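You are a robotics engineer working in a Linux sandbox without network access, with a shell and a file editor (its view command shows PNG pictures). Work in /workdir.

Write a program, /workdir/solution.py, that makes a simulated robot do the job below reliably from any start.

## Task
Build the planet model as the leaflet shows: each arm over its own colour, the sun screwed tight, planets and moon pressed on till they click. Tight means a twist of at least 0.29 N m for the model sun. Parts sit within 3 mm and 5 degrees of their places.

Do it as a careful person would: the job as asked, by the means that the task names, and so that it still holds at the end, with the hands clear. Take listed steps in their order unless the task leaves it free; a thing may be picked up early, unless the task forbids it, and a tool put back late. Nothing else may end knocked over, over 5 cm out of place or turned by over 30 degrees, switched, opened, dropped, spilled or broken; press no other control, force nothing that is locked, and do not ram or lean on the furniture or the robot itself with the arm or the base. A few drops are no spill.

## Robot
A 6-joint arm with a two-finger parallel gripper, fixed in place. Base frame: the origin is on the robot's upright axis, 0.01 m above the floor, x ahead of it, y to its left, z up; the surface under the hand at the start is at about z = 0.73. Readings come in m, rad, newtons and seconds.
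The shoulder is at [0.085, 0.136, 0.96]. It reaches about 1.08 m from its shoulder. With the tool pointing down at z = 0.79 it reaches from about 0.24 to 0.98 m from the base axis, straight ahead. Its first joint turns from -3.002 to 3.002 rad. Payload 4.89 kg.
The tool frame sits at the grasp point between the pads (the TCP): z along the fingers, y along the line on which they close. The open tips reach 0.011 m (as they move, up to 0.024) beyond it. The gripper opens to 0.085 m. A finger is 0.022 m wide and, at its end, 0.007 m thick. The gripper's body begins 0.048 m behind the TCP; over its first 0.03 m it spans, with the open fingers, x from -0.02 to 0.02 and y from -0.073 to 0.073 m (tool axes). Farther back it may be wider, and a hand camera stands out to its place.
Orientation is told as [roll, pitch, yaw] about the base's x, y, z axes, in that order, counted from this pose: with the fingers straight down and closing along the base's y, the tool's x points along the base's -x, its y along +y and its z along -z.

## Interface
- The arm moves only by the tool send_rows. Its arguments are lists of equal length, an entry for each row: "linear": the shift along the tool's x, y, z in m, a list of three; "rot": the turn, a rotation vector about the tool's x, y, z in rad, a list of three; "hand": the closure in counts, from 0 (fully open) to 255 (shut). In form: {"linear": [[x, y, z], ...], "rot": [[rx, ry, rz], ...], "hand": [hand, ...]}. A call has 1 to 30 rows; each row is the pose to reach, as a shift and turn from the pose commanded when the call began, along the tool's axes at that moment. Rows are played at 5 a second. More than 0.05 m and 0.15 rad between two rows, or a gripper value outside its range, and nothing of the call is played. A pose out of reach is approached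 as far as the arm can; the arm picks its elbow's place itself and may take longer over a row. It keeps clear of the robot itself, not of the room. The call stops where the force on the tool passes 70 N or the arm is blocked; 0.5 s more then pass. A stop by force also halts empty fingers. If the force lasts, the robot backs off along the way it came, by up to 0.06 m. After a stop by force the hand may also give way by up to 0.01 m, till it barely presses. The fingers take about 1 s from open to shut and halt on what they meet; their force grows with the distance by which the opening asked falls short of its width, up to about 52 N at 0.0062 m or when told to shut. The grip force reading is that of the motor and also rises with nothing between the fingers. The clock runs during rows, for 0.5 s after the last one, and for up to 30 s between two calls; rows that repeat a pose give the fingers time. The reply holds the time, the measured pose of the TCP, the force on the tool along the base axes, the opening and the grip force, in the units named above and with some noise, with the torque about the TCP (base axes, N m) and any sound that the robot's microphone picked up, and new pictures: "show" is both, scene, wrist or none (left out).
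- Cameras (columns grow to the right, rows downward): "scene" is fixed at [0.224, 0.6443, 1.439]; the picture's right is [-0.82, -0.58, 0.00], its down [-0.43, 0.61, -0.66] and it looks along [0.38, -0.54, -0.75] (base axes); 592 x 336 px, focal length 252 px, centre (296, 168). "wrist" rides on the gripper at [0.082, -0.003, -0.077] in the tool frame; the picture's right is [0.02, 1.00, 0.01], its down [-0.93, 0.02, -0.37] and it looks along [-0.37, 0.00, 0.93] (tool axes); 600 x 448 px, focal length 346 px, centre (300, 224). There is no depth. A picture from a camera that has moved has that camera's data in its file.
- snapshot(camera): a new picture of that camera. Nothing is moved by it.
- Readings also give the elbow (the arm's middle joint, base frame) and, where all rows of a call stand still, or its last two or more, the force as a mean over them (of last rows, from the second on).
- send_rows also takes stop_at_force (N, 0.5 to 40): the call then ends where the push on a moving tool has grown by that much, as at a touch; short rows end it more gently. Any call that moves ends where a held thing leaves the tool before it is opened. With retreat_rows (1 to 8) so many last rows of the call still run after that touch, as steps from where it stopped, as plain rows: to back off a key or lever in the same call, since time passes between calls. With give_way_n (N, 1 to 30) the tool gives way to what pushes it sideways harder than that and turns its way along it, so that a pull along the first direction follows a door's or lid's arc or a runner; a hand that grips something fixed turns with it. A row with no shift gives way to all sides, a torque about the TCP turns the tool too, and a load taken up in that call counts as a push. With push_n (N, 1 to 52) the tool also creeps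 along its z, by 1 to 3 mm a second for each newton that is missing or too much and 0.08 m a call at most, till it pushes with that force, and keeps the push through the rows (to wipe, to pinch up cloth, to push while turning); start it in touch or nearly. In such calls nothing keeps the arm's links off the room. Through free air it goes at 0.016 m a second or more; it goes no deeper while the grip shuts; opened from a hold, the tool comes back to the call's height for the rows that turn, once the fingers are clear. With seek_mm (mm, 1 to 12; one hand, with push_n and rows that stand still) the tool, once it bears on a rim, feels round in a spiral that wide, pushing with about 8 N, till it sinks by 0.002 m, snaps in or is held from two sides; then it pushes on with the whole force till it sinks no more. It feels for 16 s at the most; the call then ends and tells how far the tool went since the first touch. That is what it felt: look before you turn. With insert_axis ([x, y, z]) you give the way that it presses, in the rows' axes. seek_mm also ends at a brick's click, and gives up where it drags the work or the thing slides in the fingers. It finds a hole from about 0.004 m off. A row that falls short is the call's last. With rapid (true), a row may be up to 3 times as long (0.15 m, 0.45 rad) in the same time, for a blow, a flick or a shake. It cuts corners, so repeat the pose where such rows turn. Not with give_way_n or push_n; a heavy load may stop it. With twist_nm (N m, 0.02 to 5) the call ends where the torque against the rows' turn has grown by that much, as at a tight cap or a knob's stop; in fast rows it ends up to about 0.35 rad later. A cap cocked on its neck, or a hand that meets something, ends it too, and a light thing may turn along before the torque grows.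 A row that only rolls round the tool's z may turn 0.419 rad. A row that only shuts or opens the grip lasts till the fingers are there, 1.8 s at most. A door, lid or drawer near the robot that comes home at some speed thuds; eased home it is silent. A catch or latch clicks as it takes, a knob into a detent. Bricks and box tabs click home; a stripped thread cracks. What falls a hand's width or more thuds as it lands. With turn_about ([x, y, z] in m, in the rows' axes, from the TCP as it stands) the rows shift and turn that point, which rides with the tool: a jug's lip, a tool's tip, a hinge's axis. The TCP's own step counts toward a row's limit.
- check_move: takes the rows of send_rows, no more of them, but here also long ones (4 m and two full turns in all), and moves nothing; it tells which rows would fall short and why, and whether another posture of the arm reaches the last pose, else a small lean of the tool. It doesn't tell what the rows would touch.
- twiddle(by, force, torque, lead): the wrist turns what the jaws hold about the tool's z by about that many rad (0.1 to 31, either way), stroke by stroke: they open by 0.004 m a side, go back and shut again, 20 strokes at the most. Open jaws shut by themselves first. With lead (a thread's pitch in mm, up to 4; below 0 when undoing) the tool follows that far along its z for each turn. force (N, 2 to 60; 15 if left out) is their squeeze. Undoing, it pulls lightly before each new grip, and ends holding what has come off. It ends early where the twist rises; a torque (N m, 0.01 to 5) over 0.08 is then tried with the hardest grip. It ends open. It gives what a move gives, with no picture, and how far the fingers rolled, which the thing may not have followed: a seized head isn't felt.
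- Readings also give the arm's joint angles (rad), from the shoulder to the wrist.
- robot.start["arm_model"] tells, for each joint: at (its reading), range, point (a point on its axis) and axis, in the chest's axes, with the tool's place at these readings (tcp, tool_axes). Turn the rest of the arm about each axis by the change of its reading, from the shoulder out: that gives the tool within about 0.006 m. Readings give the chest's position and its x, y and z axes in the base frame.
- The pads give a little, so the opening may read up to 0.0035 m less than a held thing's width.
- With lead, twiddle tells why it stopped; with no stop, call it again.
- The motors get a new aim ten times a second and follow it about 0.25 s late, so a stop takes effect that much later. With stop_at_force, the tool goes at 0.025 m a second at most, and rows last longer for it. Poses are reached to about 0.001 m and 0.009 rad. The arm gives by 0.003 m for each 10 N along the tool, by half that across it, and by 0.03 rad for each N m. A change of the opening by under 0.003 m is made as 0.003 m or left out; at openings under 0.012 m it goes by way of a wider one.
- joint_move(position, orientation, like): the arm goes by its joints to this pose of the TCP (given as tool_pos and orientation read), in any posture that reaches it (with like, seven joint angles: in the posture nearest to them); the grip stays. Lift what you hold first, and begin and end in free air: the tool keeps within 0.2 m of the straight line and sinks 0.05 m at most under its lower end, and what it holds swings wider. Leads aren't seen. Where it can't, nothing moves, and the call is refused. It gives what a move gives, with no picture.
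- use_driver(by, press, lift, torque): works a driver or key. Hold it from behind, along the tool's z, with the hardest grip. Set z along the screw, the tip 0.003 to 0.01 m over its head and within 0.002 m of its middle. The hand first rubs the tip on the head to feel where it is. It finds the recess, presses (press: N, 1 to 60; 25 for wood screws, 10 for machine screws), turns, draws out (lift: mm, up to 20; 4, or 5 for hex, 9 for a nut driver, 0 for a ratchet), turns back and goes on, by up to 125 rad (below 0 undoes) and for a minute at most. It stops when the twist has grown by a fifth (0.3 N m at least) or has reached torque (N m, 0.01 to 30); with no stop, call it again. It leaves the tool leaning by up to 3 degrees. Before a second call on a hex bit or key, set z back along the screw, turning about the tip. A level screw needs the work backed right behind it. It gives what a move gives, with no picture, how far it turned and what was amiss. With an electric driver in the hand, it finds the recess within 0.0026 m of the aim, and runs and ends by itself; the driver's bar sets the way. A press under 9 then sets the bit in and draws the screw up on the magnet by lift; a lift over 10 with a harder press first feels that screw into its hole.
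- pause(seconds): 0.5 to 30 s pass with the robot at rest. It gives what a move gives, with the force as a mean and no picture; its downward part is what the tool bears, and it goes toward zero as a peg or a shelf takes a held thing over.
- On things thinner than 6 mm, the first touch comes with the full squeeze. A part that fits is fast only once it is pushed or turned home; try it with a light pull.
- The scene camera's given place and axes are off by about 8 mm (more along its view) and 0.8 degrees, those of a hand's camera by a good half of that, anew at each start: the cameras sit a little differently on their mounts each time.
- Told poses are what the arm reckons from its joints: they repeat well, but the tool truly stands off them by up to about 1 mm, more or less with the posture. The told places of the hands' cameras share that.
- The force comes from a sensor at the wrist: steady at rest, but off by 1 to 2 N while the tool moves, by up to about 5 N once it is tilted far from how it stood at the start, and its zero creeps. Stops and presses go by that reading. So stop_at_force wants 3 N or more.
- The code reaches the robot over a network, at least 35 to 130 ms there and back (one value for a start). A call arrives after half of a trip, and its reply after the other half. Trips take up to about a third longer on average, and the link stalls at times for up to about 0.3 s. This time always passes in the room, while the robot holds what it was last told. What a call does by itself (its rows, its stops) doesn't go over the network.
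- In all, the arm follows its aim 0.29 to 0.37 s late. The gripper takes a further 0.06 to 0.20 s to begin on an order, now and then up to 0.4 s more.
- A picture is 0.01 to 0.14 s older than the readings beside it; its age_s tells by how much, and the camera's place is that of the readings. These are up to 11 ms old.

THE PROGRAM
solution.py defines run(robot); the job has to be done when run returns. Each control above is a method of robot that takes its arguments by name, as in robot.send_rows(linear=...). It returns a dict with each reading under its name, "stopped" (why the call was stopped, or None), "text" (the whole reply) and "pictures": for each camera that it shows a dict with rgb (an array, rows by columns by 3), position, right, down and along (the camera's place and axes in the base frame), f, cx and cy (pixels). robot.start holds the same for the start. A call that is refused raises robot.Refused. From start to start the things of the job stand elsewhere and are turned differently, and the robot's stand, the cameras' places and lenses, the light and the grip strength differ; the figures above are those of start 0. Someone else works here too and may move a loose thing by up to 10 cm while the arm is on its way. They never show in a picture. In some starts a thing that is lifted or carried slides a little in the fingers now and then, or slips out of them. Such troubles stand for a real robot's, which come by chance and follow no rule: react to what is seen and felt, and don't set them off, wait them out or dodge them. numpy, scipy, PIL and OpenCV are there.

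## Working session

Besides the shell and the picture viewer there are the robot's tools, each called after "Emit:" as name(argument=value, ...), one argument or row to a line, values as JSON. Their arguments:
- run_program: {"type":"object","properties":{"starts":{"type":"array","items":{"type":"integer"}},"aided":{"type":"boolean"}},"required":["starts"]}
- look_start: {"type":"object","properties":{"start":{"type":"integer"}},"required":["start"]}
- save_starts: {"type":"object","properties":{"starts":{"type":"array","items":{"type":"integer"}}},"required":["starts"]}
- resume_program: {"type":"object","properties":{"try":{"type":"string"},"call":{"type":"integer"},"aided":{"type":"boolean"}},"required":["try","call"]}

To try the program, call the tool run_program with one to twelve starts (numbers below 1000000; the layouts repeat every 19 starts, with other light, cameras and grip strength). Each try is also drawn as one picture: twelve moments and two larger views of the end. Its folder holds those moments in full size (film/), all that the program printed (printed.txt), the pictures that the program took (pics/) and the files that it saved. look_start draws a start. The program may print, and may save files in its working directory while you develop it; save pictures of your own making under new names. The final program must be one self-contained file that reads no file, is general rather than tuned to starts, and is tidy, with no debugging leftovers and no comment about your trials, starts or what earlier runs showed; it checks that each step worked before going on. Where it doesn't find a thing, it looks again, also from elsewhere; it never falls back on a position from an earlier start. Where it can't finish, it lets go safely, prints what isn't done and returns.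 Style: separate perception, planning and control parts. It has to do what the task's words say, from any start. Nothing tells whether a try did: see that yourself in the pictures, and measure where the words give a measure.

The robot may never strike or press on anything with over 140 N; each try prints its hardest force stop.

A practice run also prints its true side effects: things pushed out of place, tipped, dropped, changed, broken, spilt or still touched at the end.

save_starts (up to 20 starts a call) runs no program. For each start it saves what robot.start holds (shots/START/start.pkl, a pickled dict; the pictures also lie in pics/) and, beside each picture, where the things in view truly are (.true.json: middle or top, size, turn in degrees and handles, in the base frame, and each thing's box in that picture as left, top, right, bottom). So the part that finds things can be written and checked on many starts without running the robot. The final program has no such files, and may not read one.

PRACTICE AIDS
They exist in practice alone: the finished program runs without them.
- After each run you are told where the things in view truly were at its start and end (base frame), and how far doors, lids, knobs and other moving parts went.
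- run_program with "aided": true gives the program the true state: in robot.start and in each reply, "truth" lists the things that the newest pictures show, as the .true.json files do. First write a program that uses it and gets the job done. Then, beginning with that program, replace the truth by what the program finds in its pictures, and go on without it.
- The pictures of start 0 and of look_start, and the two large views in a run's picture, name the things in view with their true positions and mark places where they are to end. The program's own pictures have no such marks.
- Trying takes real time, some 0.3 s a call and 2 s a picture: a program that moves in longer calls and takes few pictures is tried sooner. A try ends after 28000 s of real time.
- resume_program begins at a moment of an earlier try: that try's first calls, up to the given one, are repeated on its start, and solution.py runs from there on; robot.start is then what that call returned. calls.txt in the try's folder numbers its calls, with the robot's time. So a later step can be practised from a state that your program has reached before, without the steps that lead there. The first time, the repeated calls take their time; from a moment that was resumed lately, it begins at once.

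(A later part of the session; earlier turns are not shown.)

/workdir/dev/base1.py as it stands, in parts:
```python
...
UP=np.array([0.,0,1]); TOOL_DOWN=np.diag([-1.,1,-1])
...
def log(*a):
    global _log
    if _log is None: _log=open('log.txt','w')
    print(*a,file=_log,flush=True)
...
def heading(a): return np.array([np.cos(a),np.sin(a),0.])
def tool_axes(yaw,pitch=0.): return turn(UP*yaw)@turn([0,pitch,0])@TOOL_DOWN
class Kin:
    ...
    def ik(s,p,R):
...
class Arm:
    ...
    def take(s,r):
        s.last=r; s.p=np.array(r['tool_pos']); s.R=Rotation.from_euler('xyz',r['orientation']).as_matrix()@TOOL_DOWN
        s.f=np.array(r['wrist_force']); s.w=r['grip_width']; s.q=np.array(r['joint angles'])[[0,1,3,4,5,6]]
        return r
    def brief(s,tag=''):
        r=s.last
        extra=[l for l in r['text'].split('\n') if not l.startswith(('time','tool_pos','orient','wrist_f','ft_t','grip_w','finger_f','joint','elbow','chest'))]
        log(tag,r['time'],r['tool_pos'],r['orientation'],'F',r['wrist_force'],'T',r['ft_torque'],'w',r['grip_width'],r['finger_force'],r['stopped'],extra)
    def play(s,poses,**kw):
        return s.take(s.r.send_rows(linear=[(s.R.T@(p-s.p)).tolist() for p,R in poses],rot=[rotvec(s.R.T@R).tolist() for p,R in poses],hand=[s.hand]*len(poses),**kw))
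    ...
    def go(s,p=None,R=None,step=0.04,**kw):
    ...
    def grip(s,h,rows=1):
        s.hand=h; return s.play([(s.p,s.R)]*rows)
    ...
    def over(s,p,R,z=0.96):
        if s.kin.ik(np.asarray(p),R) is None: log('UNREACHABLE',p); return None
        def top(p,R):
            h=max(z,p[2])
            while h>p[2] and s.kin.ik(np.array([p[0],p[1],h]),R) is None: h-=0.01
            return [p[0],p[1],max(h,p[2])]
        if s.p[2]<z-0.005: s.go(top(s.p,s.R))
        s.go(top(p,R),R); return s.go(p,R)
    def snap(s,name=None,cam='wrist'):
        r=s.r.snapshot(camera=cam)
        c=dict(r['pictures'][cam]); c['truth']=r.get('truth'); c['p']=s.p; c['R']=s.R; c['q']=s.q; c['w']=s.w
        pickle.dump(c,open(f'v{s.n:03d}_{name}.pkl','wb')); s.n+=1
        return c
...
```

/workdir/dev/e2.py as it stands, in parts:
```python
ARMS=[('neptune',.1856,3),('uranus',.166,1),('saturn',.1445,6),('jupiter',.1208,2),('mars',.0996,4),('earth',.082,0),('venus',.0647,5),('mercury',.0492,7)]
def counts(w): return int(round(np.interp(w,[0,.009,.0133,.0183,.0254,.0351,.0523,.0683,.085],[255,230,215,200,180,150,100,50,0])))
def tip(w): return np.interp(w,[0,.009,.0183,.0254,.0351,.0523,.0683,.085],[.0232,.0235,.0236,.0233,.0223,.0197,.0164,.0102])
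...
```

```bash
cd /workdir && cat dev/e2.py dev/e3.py dev/mont.py dev/st.py; ls runs shots/0 shots/0/pics; cat shots/0/pics/*wrist.true.json | head -80
```

```text
ARMS=[('neptune',.1856,3),('uranus',.166,1),('saturn',.1445,6),('jupiter',.1208,2),('mars',.0996,4),('earth',.082,0),('venus',.0647,5),('mercury',.0492,7)]
def counts(w): return int(round(np.interp(w,[0,.009,.0133,.0183,.0254,.0351,.0523,.0683,.085],[255,230,215,200,180,150,100,50,0])))
def tip(w): return np.interp(w,[0,.009,.0183,.0254,.0351,.0523,.0683,.085],[.0232,.0235,.0236,.0233,.0223,.0197,.0164,.0102])
S=np.array([0.6831,0.2652,0.739]); SY=-2.442
def put_arms(a,T):
    arms=sorted([t for t in T if t['name']=='planet arm'],key=lambda t:-t['size'][0])+[t for t in T if 'sleeve' in t['name']]
    for i,((n,L,k),t) in enumerate(zip(ARMS+[('sleeve',.0096,2)],arms)):
        t=[u for u in a.snap('sc','scene')['truth']+[t] if u['name']==t['name'] and u['size']==t['size']][0]
        yaw=np.radians(t['yaw']); e=heading(yaw)
        hub=np.array(t['centre'])-e*((L+.0192)/2-.0144)+(heading(yaw+np.pi/2)*.012 if n=='earth' else 0); hub[2]=t['foot_top_z'][0]
        ty=SY+k*np.pi/4; C=[]
        for off in np.radians(np.arange(0,360,10)):
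            for pitch in np.radians([0,-5,5,-10,10,-15,15,-20,20,-25,25,30]):
                R=tool_axes(yaw+off,pitch); R2=tool_axes(ty+off,pitch); hi=abs(np.sin(off))>0.51
                h=(.0045 if hi else .001)+.011*abs(np.sin(pitch))
                g=R.T@(UP*h)-np.array([0,0,tip(.029)]); p=hub+R@g; p2=S+R2@g
                if all(a.kin.ik(*x) is not None for x in [(p,R),(p+UP*.06,R),(p2+UP*.165,R2)]): C.append((abs(pitch)+hi*.2+.01*abs(np.sin(off)),off,pitch,p,R,p2,R2))
        if not C: log('NO',n); continue
        _,off,pitch,p,R,p2,R2=min(C,key=lambda c:c[0])
        log('==',n,off,pitch)
        a.hand=counts(.042)
        az=np.arctan2(p[1],p[0]); V=heading(az)*min(.75,np.hypot(*p[:2]))+UP*.96
        a.go(V,R); a.go(p+UP*.06,R); a.go(p+UP*.015,R); a.go(p,R,step=.003,stop_at_force=4); a.brief('down')
        a.grip(255,2); a.brief('grip')
        a.go(p+UP*.06,R,step=.01); a.brief('lift'); a.go(V,R)
        a.over(p2+UP*.16,R2); a.go(p2+UP*.153,R2); a.brief('above')
        h=max(.087,.0232+.012*i-.001)
        if MODE==0: a.go(p2+UP*h,R2,step=.005,stop_at_force=20); a.brief(f'on{h}')
        elif MODE==1: a.go(p2+UP*h,R2,step=.005,give_way_n=2,stop_at_force=20); a.brief(f'on{h}')
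        else: a.go(p2+UP*h,R2,step=.005); a.brief(f'on{h}')
        log('height',a.p[2]-p2[2])
        a.grip(counts(.04),2); a.brief('open')
        a.go(p2+UP*.16,R2,step=.02); a.brief('up')

def run(robot):
    global MODE,S
    a=Arm(robot); T=robot.start['truth']
    MODE={549:0,387:1,519:2}[int(a.p[0]*1000+.01)]
    if MODE: S=np.array([.6838,.265,.739])
    put_arms(a,T)
    a.look('done',S+UP*.08,.22,0,-.7,1.0)
    for t in a.snap('sc','scene')['truth'][:10]: log(t['name'],t['centre'],t['yaw'],t['tilt'],t['foot_top_z'])
def pick(a,c,r,yaw,below):
    R=tool_axes(yaw); p=np.array(c)+UP*(tip(2*r)-below)
    a.hand=counts(2*r+.012); a.over(p+UP*.03,R); a.go(p,R,step=.005,stop_at_force=4); a.brief('down'); a.grip(255,2); a.brief('grip'); return p-c
def run(robot):
    global a
    a=Arm(robot); S=np.array([.684,.265,.739]); a.hand=counts(.04)
    off=pick(a,[.551,-.135,.739+.0218],.0233,0,.008)
    R=tool_axes(0); p=S+UP*.0218+off
    a.over(p+UP*.155,R,1.0); a.snap('sun')
    a.go(p+UP*.13,R,step=.001,stop_at_force=4); a.brief('touch'); log('h',a.p-p)
    for i in range(4):
        a.take(robot.twiddle(by=31,force=20,torque=0.36,lead=1.0)); a.brief('twiddle'); log('h',a.p-p)
        for t in a.snap('sun')['truth']:
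            if 'sun' in t['name'] or 'stand' in t['name']: log(t)
        if 'twist' in a.last['text']: break
    a.hand=counts(.06); a.grip(a.hand); a.go(a.p+UP*.06)
    a.look('done',S+UP*.12,.18,0,-.8,1.0)
    for n,c,r,yaw in [('jupiter',[0.558, 0.083, .739+.020],.0177,0),('mars',[0.665, -0.136,.739+.0105],.009,1.57),('uranus',[0.829, -0.132,.739+.0145],.0125,1.57),('neptune',[0.838, -0.039,.747+.014],.012,0)]:
        i=[x[0] for x in ARMS].index(n); _,L,k=ARMS[i]; log('==',n)
        off=pick(a,c,r,yaw,.007)
        p=S+heading(SY+k*np.pi/4)*L+UP*(.0232+.0118*i+.0206+r+.002)+off
        R=tool_axes(0.3); a.over(p+UP*.014,R,1.0); a.snap(n)
        for f in (3,6,10,15,22):
            a.go(p-UP*.012,R,step=.0006,stop_at_force=f); a.brief(f'press{f}'); log('h',a.p-p)
            if 'click' in a.last['text'] or not a.last['stopped']: break
        a.grip(counts(2*r+.01),2); a.brief('open'); a.go(p+UP*.04,R)
        for t in a.snap(n)['truth']:
            if n in t['name'] or 'stand' in t['name']: log(t)
import sys,cv2,numpy as np,glob,pickle
def load(f):
    if f.endswith('.pkl'): return pickle.load(open(f,'rb'))['rgb'][:,:,::-1].copy()
    return cv2.imread(f)
def mont(ims,cols,out,s=1):
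    ims=[cv2.resize(i,None,fx=s,fy=s,interpolation=cv2.INTER_CUBIC if s>=1 else cv2.INTER_AREA) for i in ims]
    h=max(i.shape[0] for i in ims); w=max(i.shape[1] for i in ims)
    ims=[cv2.copyMakeBorder(i,0,h-i.shape[0],0,w-i.shape[1],cv2.BORDER_CONSTANT) for i in ims]
    while len(ims)%cols: ims.append(np.zeros_like(ims[0]))
    cv2.imwrite(out,np.vstack([np.hstack(ims[i:i+cols]) for i in range(0,len(ims),cols)]))
if __name__=='__main__':
    mont([load(f) for f in sys.argv[4:]],int(sys.argv[2]),sys.argv[1],float(sys.argv[3]))
import json,pickle,numpy as np,sys
for i in map(int,sys.argv[1:]):
    seen={}
    for c in ['scene','wrist']:
        for t in json.load(open(f'shots/{i}/pics/000_{c}.true.json'))['things']:
            seen[(t['name'],tuple(t['centre']))]=t
    st=[t for t in seen.values() if 'stand' in t['name']][0]
    d=pickle.load(open(f'shots/{i}/start.pkl','rb'))
    print(i,len(seen),d['tool_pos'],st['centre'],st['yaw'],st['size'][0],'maxr %.3f'%max(np.hypot(*t['centre'][:2]) for t in seen.values()),[(t['name'].split()[-1],t['size'][0],t['tilt']) for t in seen.values() if t['tilt']>0])
runs:
002_start0
003_start0
004_start0
005_start0
006_start0
008_start14
008_start15
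009_start0
010_start0
011_start0
012_start0
012_start19
012_start38
013_start38

shots/0:
pics
start.pkl

shots/0/pics:
000_scene.json
000_scene.png
000_scene.true.json
000_wrist.json
000_wrist.png
000_wrist.true.json
{"time_s": 0.0, "things": [{"name": "planet stand", "centre": [0.684, 0.265, 0.814], "size": [0.179, 0.179, 0.15], "yaw": -140.0, "tilt": 0, "foot_top_z": [0.739, 0.889], "box": [395, 197, 536, 333]}, {"name": "planet arm", "centre": [0.754, 0.571, 0.753], "size": [0.205, 0.029, 0.028], "yaw": 88.0, "tilt": 0, "foot_top_z": [0.739, 0.767], "box": [593, 297, 600, 314]}, {"name": "planet arm", "centre": [0.868, 0.542, 0.753], "size": [0.185, 0.029, 0.028], "yaw": -83.0, "tilt": 0, "foot_top_z": [0.739, 0.767], "box": [555, 366, 600, 386]}, {"name": "planet arm", "centre": [0.797, 0.581, 0.753], "size": [0.164, 0.029, 0.028], "yaw": 97.0, "tilt": 0, "foot_top_z": [0.739, 0.767]}, {"name": "planet arm", "centre": [0.676, 0.568, 0.753], "size": [0.14, 0.029, 0.028], "yaw": 105.0, "tilt": 0, "foot_top_z": [0.739, 0.767]}, {"name": "planet arm", "centre": [0.617, 0.588, 0.753], "size": [0.119, 0.029, 0.028], "yaw": 74.0, "tilt": 0, "foot_top_z": [0.739, 0.767]}, {"name": "planet arm", "centre": [0.639, 0.046, 0.753], "size": [0.101, 0.053, 0.028], "yaw": -174.0, "tilt": 0, "foot_top_z": [0.739, 0.767], "box": [285, 189, 319, 266]}, {"name": "planet arm", "centre": [0.562, 0.674, 0.753], "size": [0.084, 0.029, 0.028], "yaw": 1.0, "tilt": 0, "foot_top_z": [0.739, 0.767]}, {"name": "planet arm", "centre": [0.515, 0.206, 0.744], "size": [0.068, 0.029, 0.028], "yaw": 113.0, "tilt": 0, "foot_top_z": [0.73, 0.758], "box": [408, 117, 471, 152]}, {"name": "brass sleeve", "centre": [0.542, 0.273, 0.748], "size": [0.023, 0.023, 0.018], "yaw": -33.0, "tilt": 0, "foot_top_z":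 [0.739, 0.757], "box": [479, 147, 506, 169]}, {"name": "planet neptune", "centre": [0.838, -0.039, 0.76], "size": [0.024, 0.024, 0.026], "yaw": -90.0, "tilt": 0, "foot_top_z": [0.747, 0.773], "box": [233, 347, 251, 365]}, {"name": "planet uranus", "centre": [0.829, -0.132, 0.753], "size": [0.025, 0.025, 0.027], "yaw": 93.0, "tilt": 0, "foot_top_z": [0.739, 0.766], "box": [171, 337, 190, 356]}, {"name": "planet saturn", "centre": [0.675, -0.074, 0.755], "size": [0.051, 0.051, 0.032], "yaw": 154.0, "tilt": 0, "foot_top_z": [0.739, 0.771], "box": [190, 239, 229, 274]}, {"name": "planet jupiter", "centre": [0.558, 0.083, 0.758], "size": [0.035, 0.035, 0.038], "yaw": -77.0, "tilt": 0, "foot_top_z": [0.739, 0.777], "box": [319, 154, 350, 186]}, {"name": "planet mars", "centre": [0.665, -0.136, 0.748], "size": [0.018, 0.018, 0.019], "yaw": -13.0, "tilt": 0, "foot_top_z": [0.739, 0.758], "box": [156, 239, 171, 253]}, {"name": "planet earth", "centre": [0.9, 0.095, 0.742], "size": [0.021, 0.021, 0.023], "yaw": -103.0, "tilt": 0, "foot_top_z": [0.73, 0.753], "box": [323, 371, 337, 387]}]}
```

View /workdir/start0/pics/000_scene.png

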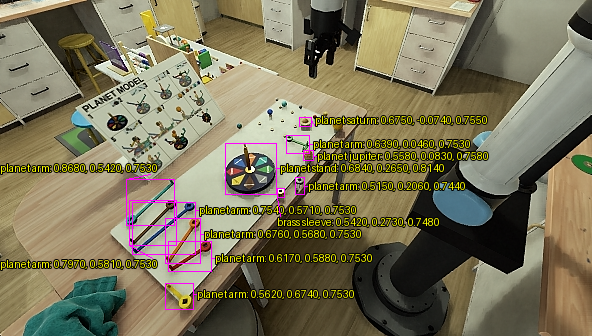

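View /workdir/start0/pics/000_wrist.png

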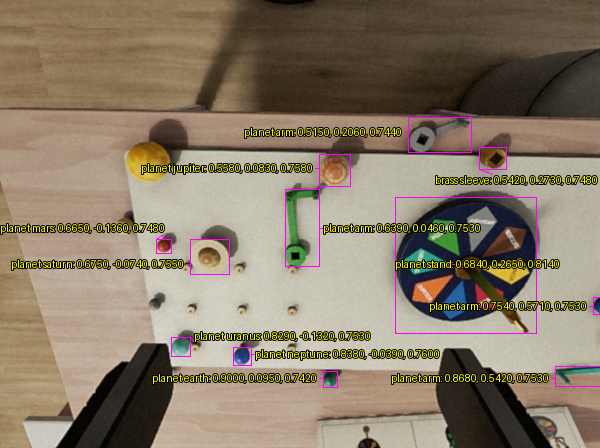

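```bash
cd /workdir && cat runs/013_start38/log.txt | cut -c1-330 | head -40; tail -5 runs/012_start38/calls.txt
```

```text
down 235.0 [0.5517, -0.1343, 0.7735] [-0.001, -0.002, -0.005] F [0.7, 0.2, 0.2] T [-0.04, 0.1, 0.02] w 0.0583 0.1 None []
grip 236.9 [0.5517, -0.1344, 0.7739] [-0.003, -0.002, -0.005] F [0.5, 0.2, 0.9] T [-0.04, 0.07, 0.02] w 0.0461 68.3 None ['mean force: [0.48, 0.11, 0.5]']
touch 246.5 [0.6837, 0.2649, 0.9162] [-0.003, 0.0, 0.002] F [0.7, 0.5, 0.2] T [-0.1, 0.12, 0.01] w 0.0461 68.6 stopped in row 15: the force on the tool changed by as much as was asked; the commanded pose now lies on the row's line, as far along as the tool got ["stopped in row 15: the force on the tool changed by as much as was 
h [-0.0003 -0.0001  0.1428]
twiddle 316.8 [0.683, 0.2646, 0.9163] [0.0, 0.0, -2.445] F [0.2, 0.3, -0.8] T [-0.04, 0.04, -0.01] w 0.0655 0.0 None ['mean force: [0.32, 0.1, -0.76]', 'fingers rolled: 18.151', 'strokes: 7']
h [-0.001  -0.0004  0.1429]
{'name': 'planet stand', 'centre': [0.683, 0.265, 0.814], 'size': [0.179, 0.179, 0.15], 'yaw': -140.0, 'tilt': 0, 'foot_top_z': [0.739, 0.889]}
{'name': 'model sun', 'centre': [0.683, 0.265, 0.901], 'size': [0.046, 0.046, 0.045], 'yaw': 16.0, 'tilt': 0, 'foot_top_z': [0.879, 0.924]}
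twiddle 384.9 [0.6832, 0.2647, 0.9156] [-0.016, 0.012, -2.441] F [-0.3, -0.2, -0.3] T [0.01, -0.04, -0.01] w 0.0671 0.0 None ['mean force: [-0.19, -0.34, -0.38]', 'fingers rolled: 15.708', 'strokes: 6']
h [-0.0008 -0.0003  0.1422]
{'name': 'planet stand', 'centre': [0.683, 0.265, 0.814], 'size': [0.179, 0.179, 0.15], 'yaw': -140.0, 'tilt': 0, 'foot_top_z': [0.739, 0.889]}
{'name': 'model sun', 'centre': [0.683, 0.265, 0.899], 'size': [0.046, 0.046, 0.045], 'yaw': -164.0, 'tilt': 0, 'foot_top_z': [0.876, 0.921]}
twiddle 466.3 [0.6847, 0.2644, 0.9168] [0.016, 0.0, -0.306] F [0.0, -0.4, -0.5] T [0.04, 0.0, 0.0] w 0.0668 0.1 None ['mean force: [0.05, -0.63, -0.46]', 'fingers rolled: 10.42', 'strokes: 8']
h [ 0.0007 -0.0006  0.1434]
{'name': 'planet stand', 'centre': [0.685, 0.265, 0.814], 'size': [0.179, 0.179, 0.15], 'yaw': -66.0, 'tilt': 0, 'foot_top_z': [0.739, 0.889]}
twiddle 547.6 [0.6849, 0.2622, 0.9195] [0.009, -0.012, 0.026] F [0.1, 0.3, -0.7] T [-0.05, 0.02, 0.0] w 0.0652 0.0 the twist at the wrist rose to the torque asked for ['mean force: [0.01, 0.24, -0.53]', 'fingers rolled: 9.041', 'strokes: 10', 'stopped: the twist at the wrist rose to the torque asked for']
h [ 0.0009 -0.0028  0.1461]
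{'name': 'planet stand', 'centre': [0.687, 0.262, 0.814], 'size': [0.179, 0.179, 0.15], 'yaw': 102.0, 'tilt': 0, 'foot_top_z': [0.739, 0.889]}
== jupiter
down 560.2 [0.5584, 0.0824, 0.7747] [0.0, 0.003, 0.003] F [0.4, 0.2, -0.3] T [-0.05, 0.06, 0.0] w 0.0472 0.0 None []
grip 561.9 [0.558, 0.0828, 0.7748] [-0.007, 0.0, 0.004] F [0.4, 0.8, -0.4] T [-0.11, 0.1, -0.01] w 0.034 79.3 None ['mean force: [0.56, 0.46, -0.35]']
press3 578.0 [0.7616, 0.173, 0.8404] [0.0, 0.002, 0.305] F [0.1, -0.7, -0.4] T [0.1, 0.01, -0.01] w 0.034 79.4 None []
h [-0.0002  0.0004 -0.0128]
open 579.5 [0.7616, 0.173, 0.8404] [0.0, 0.002, 0.305] F [0.1, -0.8, 0.0] T [0.1, 0.02, -0.01] w 0.0455 0.1 None ['mean force: [0.14, -0.74, -0.08]']
{'name': 'planet stand', 'centre': [0.687, 0.262, 0.814], 'size': [0.179, 0.179, 0.15], 'yaw': 102.0, 'tilt': 0, 'foot_top_z': [0.739, 0.889]}
{'name': 'planet jupiter', 'centre': [0.8, 0.141, 0.758], 'size': [0.035, 0.035, 0.038], 'yaw': 160.0, 'tilt': 154, 'foot_top_z': [0.732, 0.784]}
== mars
down 588.2 [0.6648, -0.1366, 0.7661] [-0.004, 0.002, 1.564] F [0.3, -0.4, -0.2] T [0.05, 0.04, 0.0] w 0.0295 0.0 None []
grip 590.1 [0.6648, -0.1366, 0.7662] [-0.004, 0.002, 1.564] F [0.1, -0.3, 0.1] T [0.03, 0.0, 0.0] w 0.0176 80.0 None ['mean force: [0.24, -0.25, 0.0]']
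press3 607.1 [0.7607, 0.3295, 0.8459] [0.007, 0.0, 0.305] F [0.6, 0.0, -0.6] T [-0.02, 0.09, 0.0] w 0.0176 79.2 None []
h [ 0.0005  0.0004 -0.0117]
open 608.5 [0.7608, 0.3295, 0.8458] [0.003, 0.009, 0.305] F [0.7, 0.2, -0.5] T [-0.04, 0.09, 0.01] w 0.0281 0.1 None ['mean force: [0.73, 0.17, -0.63]']
{'name': 'planet stand', 'centre': [0.687, 0.262, 0.814], 'size': [0.179, 0.179, 0.15], 'yaw': 102.0, 'tilt': 0, 'foot_top_z': [0.739, 0.889]}
{'name': 'planet mars', 'centre': [0.781, 0.291, 0.748], 'size': [0.018, 0.018, 0.019], 'yaw': -140.0, 'tilt': 96, 'foot_top_z': [0.734, 0.762]}
== uranus
down 617.5 [0.8295, -0.132, 0.7698] [0.0, 0.0, 1.569] F [0.5, 0.7, -0.1] T [-0.12, 0.08, 0.01] w 0.0367 0.0 None []
grip 619.4 [0.8295, -0.132, 0.77] [-0.002, 0.0, 1.569] F [0.6, 0.4, 0.2] T [-0.08, 0.06, 0.01] w 0.0248 79.2 None ['mean force: [0.58, 0.34, 0.07]']
press3 636.1 [0.6696, 0.0998, 0.8135] [0.002, 0.0, 0.298] F [0.6, 0.1, -0.9] T [-0.04, 0.11, 0.0] w 0.0248 79.6 None []
h [-0.0002  0.0002 -0.0119]
open 637.6 [0.6695, 0.0998, 0.8134] [-0.004, -0.002, 0.304] F [0.8, 0.3, -0.6] T [-0.05, 0.09, 0.0] w 0.0347 0.1 None ['mean force: [0.62, 0.24, -0.44]']
127 222.6 s send_rows
128 225.8 s send_rows
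129 227.1 s send_rows
130 227.1 s snapshot
131 227.2 s snapshot
```

```bash
cd /workdir && cat > dev/e4.py <<'EOF'
def pick(a,c,r,yaw,below):
    R=tool_axes(yaw); p=np.array(c)+UP*(tip(2*r)-below)
    a.hand=counts(2*r+.012); a.over(p+UP*.03,R); a.go(p,R,step=.005,stop_at_force=4); a.brief('down'); a.grip(255,2); a.brief('grip'); return p-c
def tr(a,*names):
    for t in a.snap('x')['truth']:
        if any(n in t['name'] for n in names): log(t)
def roll(a,xy,ang,step,dz=0,**kw):
    n=int(abs(ang)/step)+1; y0=a.q[0]-a.q[5]; z=a.p[2]
    return a.play([(np.array([*xy,z+dz*f]),tool_axes(y0-ang*f)) for f in np.arange(1,n+1)/n],**kw)
def run(robot):
    global a
    a=Arm(robot); S=np.array([.6833,.265,.739]); a.hand=counts(.04)
    off=pick(a,[.551,-.135,.739+.0218],.0233,0,.008)
    p=S+UP*.0218+off; q1=a.kin.ik(p+UP*.15,tool_axes(0))[0]; R=tool_axes(q1+2.9)
    a.over(p+UP*.155,R,1.0)
    a.go(p+UP*.13,R,step=.002,stop_at_force=4); a.brief('touch'); log('h',a.p-p)
    for i in range(9):
        r=roll(a,p[:2],2.9-a.q[5],.41 if i<5 else .2,-.001,twist_nm=.08); a.brief('roll'); log('h',a.p-p,a.q[5])
        if r['stopped']: break
        z=a.p[2]
        a.grip(counts(.054)); roll(a,p[:2],-2.9-a.q[5],.41); a.grip(255); a.brief('regrip')
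    tr(a,'sun','stand')
    a.grip(counts(.054)); roll(a,p[:2],-1-a.q[5],.41); a.grip(255,2); a.brief('regrip')
    a.play([(a.p,a.R)]*8,push_n=25); a.brief('push')
    t0=a.last['ft_torque'][2]
    for i in range(14):
        roll(a,a.p[:2],.05,.03,0,push_n=25); a.brief('t')
        if abs(a.last['ft_torque'][2]-t0)>.45: break
    a.take(robot.pause(seconds=1)); a.brief('pause')
    a.grip(counts(.06)); a.brief('open'); a.go(a.p+UP*.06)
    tr(a,'sun','stand','arm')
EOF
cat dev/base1.py dev/e2.py dev/e4.py > solution.py
```

```text
(no output)
```

Emit:
resume_program(
  try="012_start38",
  call=131,
  aided=true,
)

```text
start 38: the program ran to its end; ended at 345 s after 51 calls; force stops 0; side effects: none; picture: runs/014_start38/film.png
truly, at the start (base frame, m): planet stand middle [0.684, 0.265, 0.814], turned -140.0 degrees; planet arm middle [0.754, 0.571, 0.753], turned 88.0 degrees; planet arm middle [0.868, 0.542, 0.753], turned -83.0 degrees; planet arm middle [0.797, 0.581, 0.753], turned 97.0 degrees; planet arm middle [0.676, 0.568, 0.753], turned 105.0 degrees; planet arm middle [0.617, 0.588, 0.753], turned 74.0 degrees; planet arm middle [0.639, 0.046, 0.753], turned -174.0 degrees; planet arm middle [0.562, 0.674, 0.753], turned 1.0 degrees; planet arm middle [0.515, 0.206, 0.744], turned 113.0 degrees; brass sleeve middle [0.542, 0.273, 0.748], turned -33.0 degrees; planet uranus middle [0.829, -0.132, 0.753], turned 93.0 degrees; planet saturn middle [0.675, -0.074, 0.755], turned 154.0 degrees; planet jupiter middle [0.558, 0.083, 0.758], turned -77.0 degrees; planet mars middle [0.665, -0.136, 0.748], turned -13.0 degrees; planet earth middle [0.9, 0.095, 0.742], turned -103.0 degrees; planet venus middle [0.641,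 -0.188, 0.741], turned -28.0 degrees
truly, at the end (base frame, m): planet stand middle [0.684, 0.265, 0.814], turned -139.0 degrees; planet arm middle [0.771, 0.259, 0.778], turned -4.0 degrees; planet arm middle [0.678, 0.188, 0.79], turned -94.0 degrees; planet arm middle [0.64, 0.316, 0.802], turned 131.0 degrees; planet arm middle [0.72, 0.223, 0.813], turned -49.0 degrees; planet arm middle [0.717, 0.295, 0.825], turned 41.0 degrees; planet arm middle [0.649, 0.25, 0.837], turned -139.0 degrees; planet arm middle [0.686, 0.292, 0.848], turned 86.0 degrees; planet arm middle [0.664, 0.266, 0.86], turned 178.0 degrees; brass sleeve middle [0.684, 0.265, 0.866], turned -50.0 degrees; planet uranus middle [0.829, -0.131, 0.753], turned 93.0 degrees; planet saturn middle [0.675, -0.074, 0.755], turned 154.0 degrees; planet jupiter middle [0.558, 0.083, 0.758], turned -77.0 degrees; planet earth middle [0.9, 0.095, 0.742], turned -103.0 degrees; planet venus middle [0.641, -0.188, 0.741], turned -28.0 degrees; model sun middle [0.684, 0.265, 0.898], turned -12.0 degrees
```

```bash
cd /workdir; cat runs/014_start38/log.txt | cut -c1-260; tail -3 runs/014_start38/calls.txt
```

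```text
down 235.0 [0.5516, -0.1346, 0.7736] [-0.002, 0.0, -0.005] F [0.8, 0.1, 0.1] T [-0.01, 0.11, 0.03] w 0.0583 0.3 None []
grip 236.9 [0.5517, -0.1346, 0.774] [-0.002, 0.0, -0.005] F [0.5, 0.3, 0.7] T [-0.04, 0.07, 0.01] w 0.0461 68.8 None ['mean force: [0.62, 0.22, 0.5]']
touch 247.5 [0.6831, 0.2653, 0.9161] [-0.009, 0.004, 3.108] F [0.0, -1.2, -0.3] T [0.11, 0.1, -0.01] w 0.0461 67.8 stopped in row 8: the force on the tool changed by as much as was asked; the commanded pose now lies on the row's line, as far along as the tool 
h [-0.0002  0.0003  0.1427]
roll 253.2 [0.6829, 0.2637, 0.9153] [-0.005, -0.017, -2.705] F [-2.3, -2.0, 0.3] T [0.26, 0.23, 0.02] w 0.0461 68.6 None []
h [-0.0004 -0.0013  0.1419] 2.906
regrip 259.6 [0.6835, 0.2644, 0.9159] [0.003, -0.002, 3.103] F [-0.4, -2.8, -0.1] T [-0.1, 0.12, -0.01] w 0.0464 76.1 None ['mean force: [-0.23, -2.25, 0.25]']
roll 264.9 [0.6837, 0.265, 0.9149] [0.001, 0.002, -2.695] F [0.6, -2.3, 1.7] T [0.0, 0.0, 0.02] w 0.0464 76.1 None []
h [0.0004 0.     0.1415] 2.899
regrip 271.3 [0.6831, 0.2647, 0.9151] [-0.004, 0.0, 3.107] F [0.5, 0.3, -0.5] T [-0.07, 0.05, -0.01] w 0.0464 72.6 None ['mean force: [0.55, 0.06, -0.51]']
roll 275.4 [0.6832, 0.2646, 0.914] [-0.002, 0.0, -2.705] F [-0.8, -3.1, 2.8] T [-0.02, 0.08, 0.02] w 0.0464 73.1 None []
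h [-0.0001 -0.0004  0.1406] 2.906
regrip 282.9 [0.6836, 0.2649, 0.9136] [0.004, 0.0, 3.109] F [2.1, -3.0, -0.3] T [0.09, 0.08, 0.0] w 0.0464 72.7 None ['mean force: [1.35, -2.42, -0.09]']
roll 287.0 [0.6832, 0.2649, 0.9127] [0.004, 0.002, -2.695] F [1.4, -2.4, -0.7] T [-0.04, -0.01, 0.01] w 0.0464 72.9 None []
h [-0.0001 -0.0001  0.1393] 2.899
regrip 294.0 [0.6838, 0.2648, 0.9126] [0.004, 0.004, 3.102] F [0.6, 0.2, -0.2] T [-0.01, 0.09, 0.02] w 0.0461 75.9 None ['mean force: [0.42, 0.26, -0.41]']
roll 297.7 [0.684, 0.2651, 0.9117] [0.003, 0.0, -2.697] F [0.2, -0.7, -0.1] T [-0.12, -0.21, 0.02] w 0.0461 75.9 None []
h [0.0007 0.0001 0.1383] 2.901
regrip 304.1 [0.6828, 0.265, 0.9117] [0.005, 0.005, 3.101] F [-0.2, 0.6, 0.2] T [-0.03, 0.0, -0.01] w 0.0461 68.6 None ['mean force: [-0.1, 0.39, -0.2]']
roll 310.6 [0.6829, 0.2647, 0.9108] [0.005, 0.0, -2.697] F [0.2, -0.4, 2.3] T [-0.22, -0.09, 0.03] w 0.0461 69.3 None []
h [-0.0004 -0.0003  0.1374] 2.901
regrip 317.2 [0.6836, 0.265, 0.9105] [0.0, 0.002, 3.105] F [0.1, 0.2, -0.6] T [0.15, 0.03, 0.01] w 0.0455 76.2 None ['mean force: [0.1, -0.22, -0.34]']
roll 323.8 [0.6833, 0.2651, 0.9098] [0.0, 0.002, -2.353] F [0.2, 0.4, -0.4] T [-0.37, -0.31, -0.14] w 0.0455 75.5 stopped in row 30: the torque grew by the amount asked; the commanded pose is now the measured one ['stopped in row 30: the torque grew by the amo
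h [0.     0.0001 0.1364] 2.555
{'name': 'planet stand', 'centre': [0.684, 0.265, 0.814], 'size': [0.179, 0.179, 0.15], 'yaw': -139.0, 'tilt': 0, 'foot_top_z': [0.739, 0.889]}
{'name': 'model sun', 'centre': [0.684, 0.265, 0.898], 'size': [0.046, 0.046, 0.045], 'yaw': 6.0, 'tilt': 0, 'foot_top_z': [0.875, 0.92]}
regrip 329.6 [0.6832, 0.2653, 0.9103] [0.0, -0.002, 1.199] F [-0.2, 2.7, -0.8] T [-0.03, 0.14, -0.01] w 0.0464 70.6 None ['mean force: [-0.75, 1.44, -0.27]']
push 331.9 [0.6832, 0.2652, 0.9103] [0.0, -0.003, 1.199] F [-5.6, -0.9, 25.2] T [-0.05, 0.46, 0.02] w 0.0464 71.7 None ['mean force: [-4.78, 0.21, 20.96]']
t 333.0 [0.6832, 0.2653, 0.9102] [0.0, -0.002, 1.155] F [-5.0, -1.5, 26.6] T [0.23, 0.39, 0.2] w 0.0464 71.7 None []
t 334.1 [0.6832, 0.2653, 0.9102] [0.0, 0.0, 1.11] F [-4.6, -1.3, 25.2] T [0.13, 0.52, 0.24] w 0.0464 71.5 None []
t 335.3 [0.6833, 0.2653, 0.9102] [0.0, -0.002, 1.059] F [-4.8, -1.7, 27.0] T [0.23, 0.44, 0.27] w 0.0464 71.7 None []
t 336.4 [0.6833, 0.2653, 0.9102] [0.0, 0.001, 1.012] F [-5.3, -1.6, 24.5] T [0.27, 0.29, 0.33] w 0.0464 71.1 None []
t 337.5 [0.6834, 0.2653, 0.9102] [0.0, 0.002, 0.961] F [-5.0, -1.0, 24.6] T [-0.04, 0.29, 0.4] w 0.0464 71.3 None []
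t 338.6 [0.6834, 0.2653, 0.9102] [0.002, -0.002, 0.917] F [-5.3, -1.2, 24.7] T [-0.07, 0.28, 0.44] w 0.0464 71.1 None []
t 339.8 [0.6834, 0.2653, 0.9102] [0.002, 0.0, 0.869] F [-5.4, -1.6, 24.3] T [0.2, 0.24, 0.5] w 0.0464 71.5 None []
pause 341.3 [0.6834, 0.2653, 0.9102] [0.0, 0.0, 0.862] F [-5.5, -1.1, 24.7] T [0.23, 0.31, 0.34] w 0.0464 71.2 None ['mean force: [-4.92, -1.32, 24.55]']
open 343.9 [0.6835, 0.2656, 0.9102] [0.0, -0.002, 0.861] F [0.0, 0.7, -0.5] T [-0.1, 0.0, 0.01] w 0.0596 0.1 None ['mean force: [-0.01, 0.99, -0.52]']
{'name': 'planet stand', 'centre': [0.684, 0.265, 0.814], 'size': [0.179, 0.179, 0.15], 'yaw': -139.0, 'tilt': 0, 'foot_top_z': [0.739, 0.889]}
{'name': 'planet arm', 'centre': [0.771, 0.259, 0.778], 'size': [0.205, 0.029, 0.028], 'yaw': -4.0, 'tilt': 0, 'foot_top_z': [0.764, 0.793]}
{'name': 'planet arm', 'centre': [0.678, 0.188, 0.79], 'size': [0.185, 0.029, 0.028], 'yaw': -94.0, 'tilt': 0, 'foot_top_z': [0.776, 0.804]}
{'name': 'planet arm', 'centre': [0.64, 0.316, 0.802], 'size': [0.164, 0.029, 0.028], 'yaw': 131.0, 'tilt': 0, 'foot_top_z': [0.788, 0.816]}
{'name': 'planet arm', 'centre': [0.72, 0.223, 0.813], 'size': [0.14, 0.029, 0.028], 'yaw': -49.0, 'tilt': 0, 'foot_top_z': [0.799, 0.828]}
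{'name': 'planet arm', 'centre': [0.717, 0.295, 0.825], 'size': [0.119, 0.029, 0.028], 'yaw': 41.0, 'tilt': 0, 'foot_top_z': [0.811, 0.839]}
{'name': 'planet arm', 'centre': [0.649, 0.25, 0.837], 'size': [0.101, 0.053, 0.028], 'yaw': -139.0, 'tilt': 0, 'foot_top_z': [0.823, 0.851]}
{'name': 'planet arm', 'centre': [0.686, 0.292, 0.848], 'size': [0.084, 0.029, 0.028], 'yaw': 86.0, 'tilt': 0, 'foot_top_z': [0.834, 0.863]}
{'name': 'planet arm', 'centre': [0.664, 0.266, 0.86], 'size': [0.068, 0.029, 0.028], 'yaw': 178.0, 'tilt': 0, 'foot_top_z': [0.846, 0.874]}
{'name': 'model sun', 'centre': [0.684, 0.265, 0.898], 'size': [0.046, 0.046, 0.045], 'yaw': -12.0, 'tilt': 0, 'foot_top_z': [0.875, 0.92]}
180 343.9 s send_rows
181 345.0 s send_rows
182 345.1 s snapshot
```

```bash
cd /workdir
cat > dev/e5.py <<'EOF'
def pick(a,c,r,yaw,below):
    R=tool_axes(yaw); p=np.array(c)+UP*(tip(2*r)-below)
    a.hand=counts(2*r+.012); a.over(p+UP*.03,R); a.go(p,R,step=.005,stop_at_force=4); a.brief('down'); a.grip(255,2); a.brief('grip'); return p-c
def tr(a,*names):
    for t in a.snap(names[0])['truth']:
        if any(n in t['name'] for n in names): log(t)
def run(robot):
    global a
    a=Arm(robot); S=np.array([.6835,.265,.739]); a.hand=counts(.06); SY=np.radians(-139)
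    for n,c,r,yaw in [('jupiter',[0.558, 0.083, .739+.020],.0177,0),('uranus',[0.829, -0.131,.739+.0145],.0125,1.57),('neptune',[0.838, -0.039,.747+.014],.012,0),('mars',[0.665, -0.136,.739+.0105],.009,1.57)]:
        i=[x[0] for x in ARMS].index(n); _,L,k=ARMS[i]; log('==',n)
        off=pick(a,c,r,yaw,.005)
        p=S+heading(SY+k*np.pi/4)*L+UP*(.0232+.0118*i+.0206+r+.002)+off
        R=tool_axes(SY+k*np.pi/4+np.pi)
        if a.kin.ik(p,R) is None: R=tool_axes(SY+k*np.pi/4+np.pi+.5)
        a.over(p+UP*.012,R,1.0); a.snap(n)
        for f in (3,4,4,4,4,6,6,6):
            a.go(p-UP*.012,R,step=.0008,stop_at_force=f); a.brief(f'press{f}'); log('h',a.p-p)
            if 'click' in a.last['text'] or not a.last['stopped']: break
        tr(a,n,'stand')
        a.grip(counts(2*r+.01),2); a.brief('open'); a.go(p+UP*.04,R)
        tr(a,n,'stand')
EOF
cat dev/base1.py dev/e2.py dev/e5.py > solution.py
```

```text
(no output)
```

Emit:
resume_program(
  try="014_start38",
  call=182,
  aided=true,
)

```text
start 38: the program ran to its end; ended at 483 s after 83 calls; force stops 0; side effects: none; picture: runs/015_start38/film.png
truly, at the start (base frame, m): planet stand middle [0.684, 0.265, 0.814], turned -140.0 degrees; planet arm middle [0.754, 0.571, 0.753], turned 88.0 degrees; planet arm middle [0.868, 0.542, 0.753], turned -83.0 degrees; planet arm middle [0.797, 0.581, 0.753], turned 97.0 degrees; planet arm middle [0.676, 0.568, 0.753], turned 105.0 degrees; planet arm middle [0.617, 0.588, 0.753], turned 74.0 degrees; planet arm middle [0.639, 0.046, 0.753], turned -174.0 degrees; planet arm middle [0.562, 0.674, 0.753], turned 1.0 degrees; planet arm middle [0.515, 0.206, 0.744], turned 113.0 degrees; brass sleeve middle [0.542, 0.273, 0.748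], turned -33.0 degrees; planet uranus middle [0.829, -0.132, 0.753], turned 93.0 degrees; planet saturn middle [0.675, -0.074, 0.755], turned 154.0 degrees; planet jupiter middle [0.558, 0.083, 0.758], turned -77.0 degrees; planet mars middle [0.665, -0.136, 0.748], turned -13.0 degrees; planet earth middle [0.9, 0.095, 0.742], turned -103.0 degrees; planet venus middle [0.641, -0.188, 0.741], turned -28.0 degrees
truly, at the end (base frame, m): planet stand middle [0.684, 0.265, 0.814], turned -139.0 degrees; planet arm middle [0.771, 0.258, 0.778], turned -4.0 degrees; planet arm middle [0.678, 0.187, 0.79], turned -94.0 degrees; planet arm middle [0.64, 0.315, 0.802], turned 131.0 degrees; planet arm middle [0.72, 0.223, 0.813], turned -49.0 degrees; planet arm middle [0.717, 0.294, 0.825], turned 41.0 degrees; planet arm middle [0.649, 0.25, 0.837], turned -139.0 degrees; planet arm middle [0.686, 0.292, 0.848], turned 86.0 degrees; planet arm middle [0.664, 0.265, 0.86], turned 178.0 degrees; brass sleeve middle [0.684, 0.265, 0.866], turned -50.0 degrees; planet neptune middle [0.868, 0.252, 0.799], turned 86.0 degrees; planet uranus middle [0.672, 0.099, 0.811], turned 89.0 degrees; planet saturn middle [0.675, -0.074, 0.755], turned 154.0 degrees; planet jupiter middle [0.763, 0.173, 0.84], turned 56.0 degrees; planet mars middle [0.758, 0.33, 0.842], turned 118.0 degrees; planet venus middle [0.641, -0.188, 0.741], turned -28.0 degrees
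```

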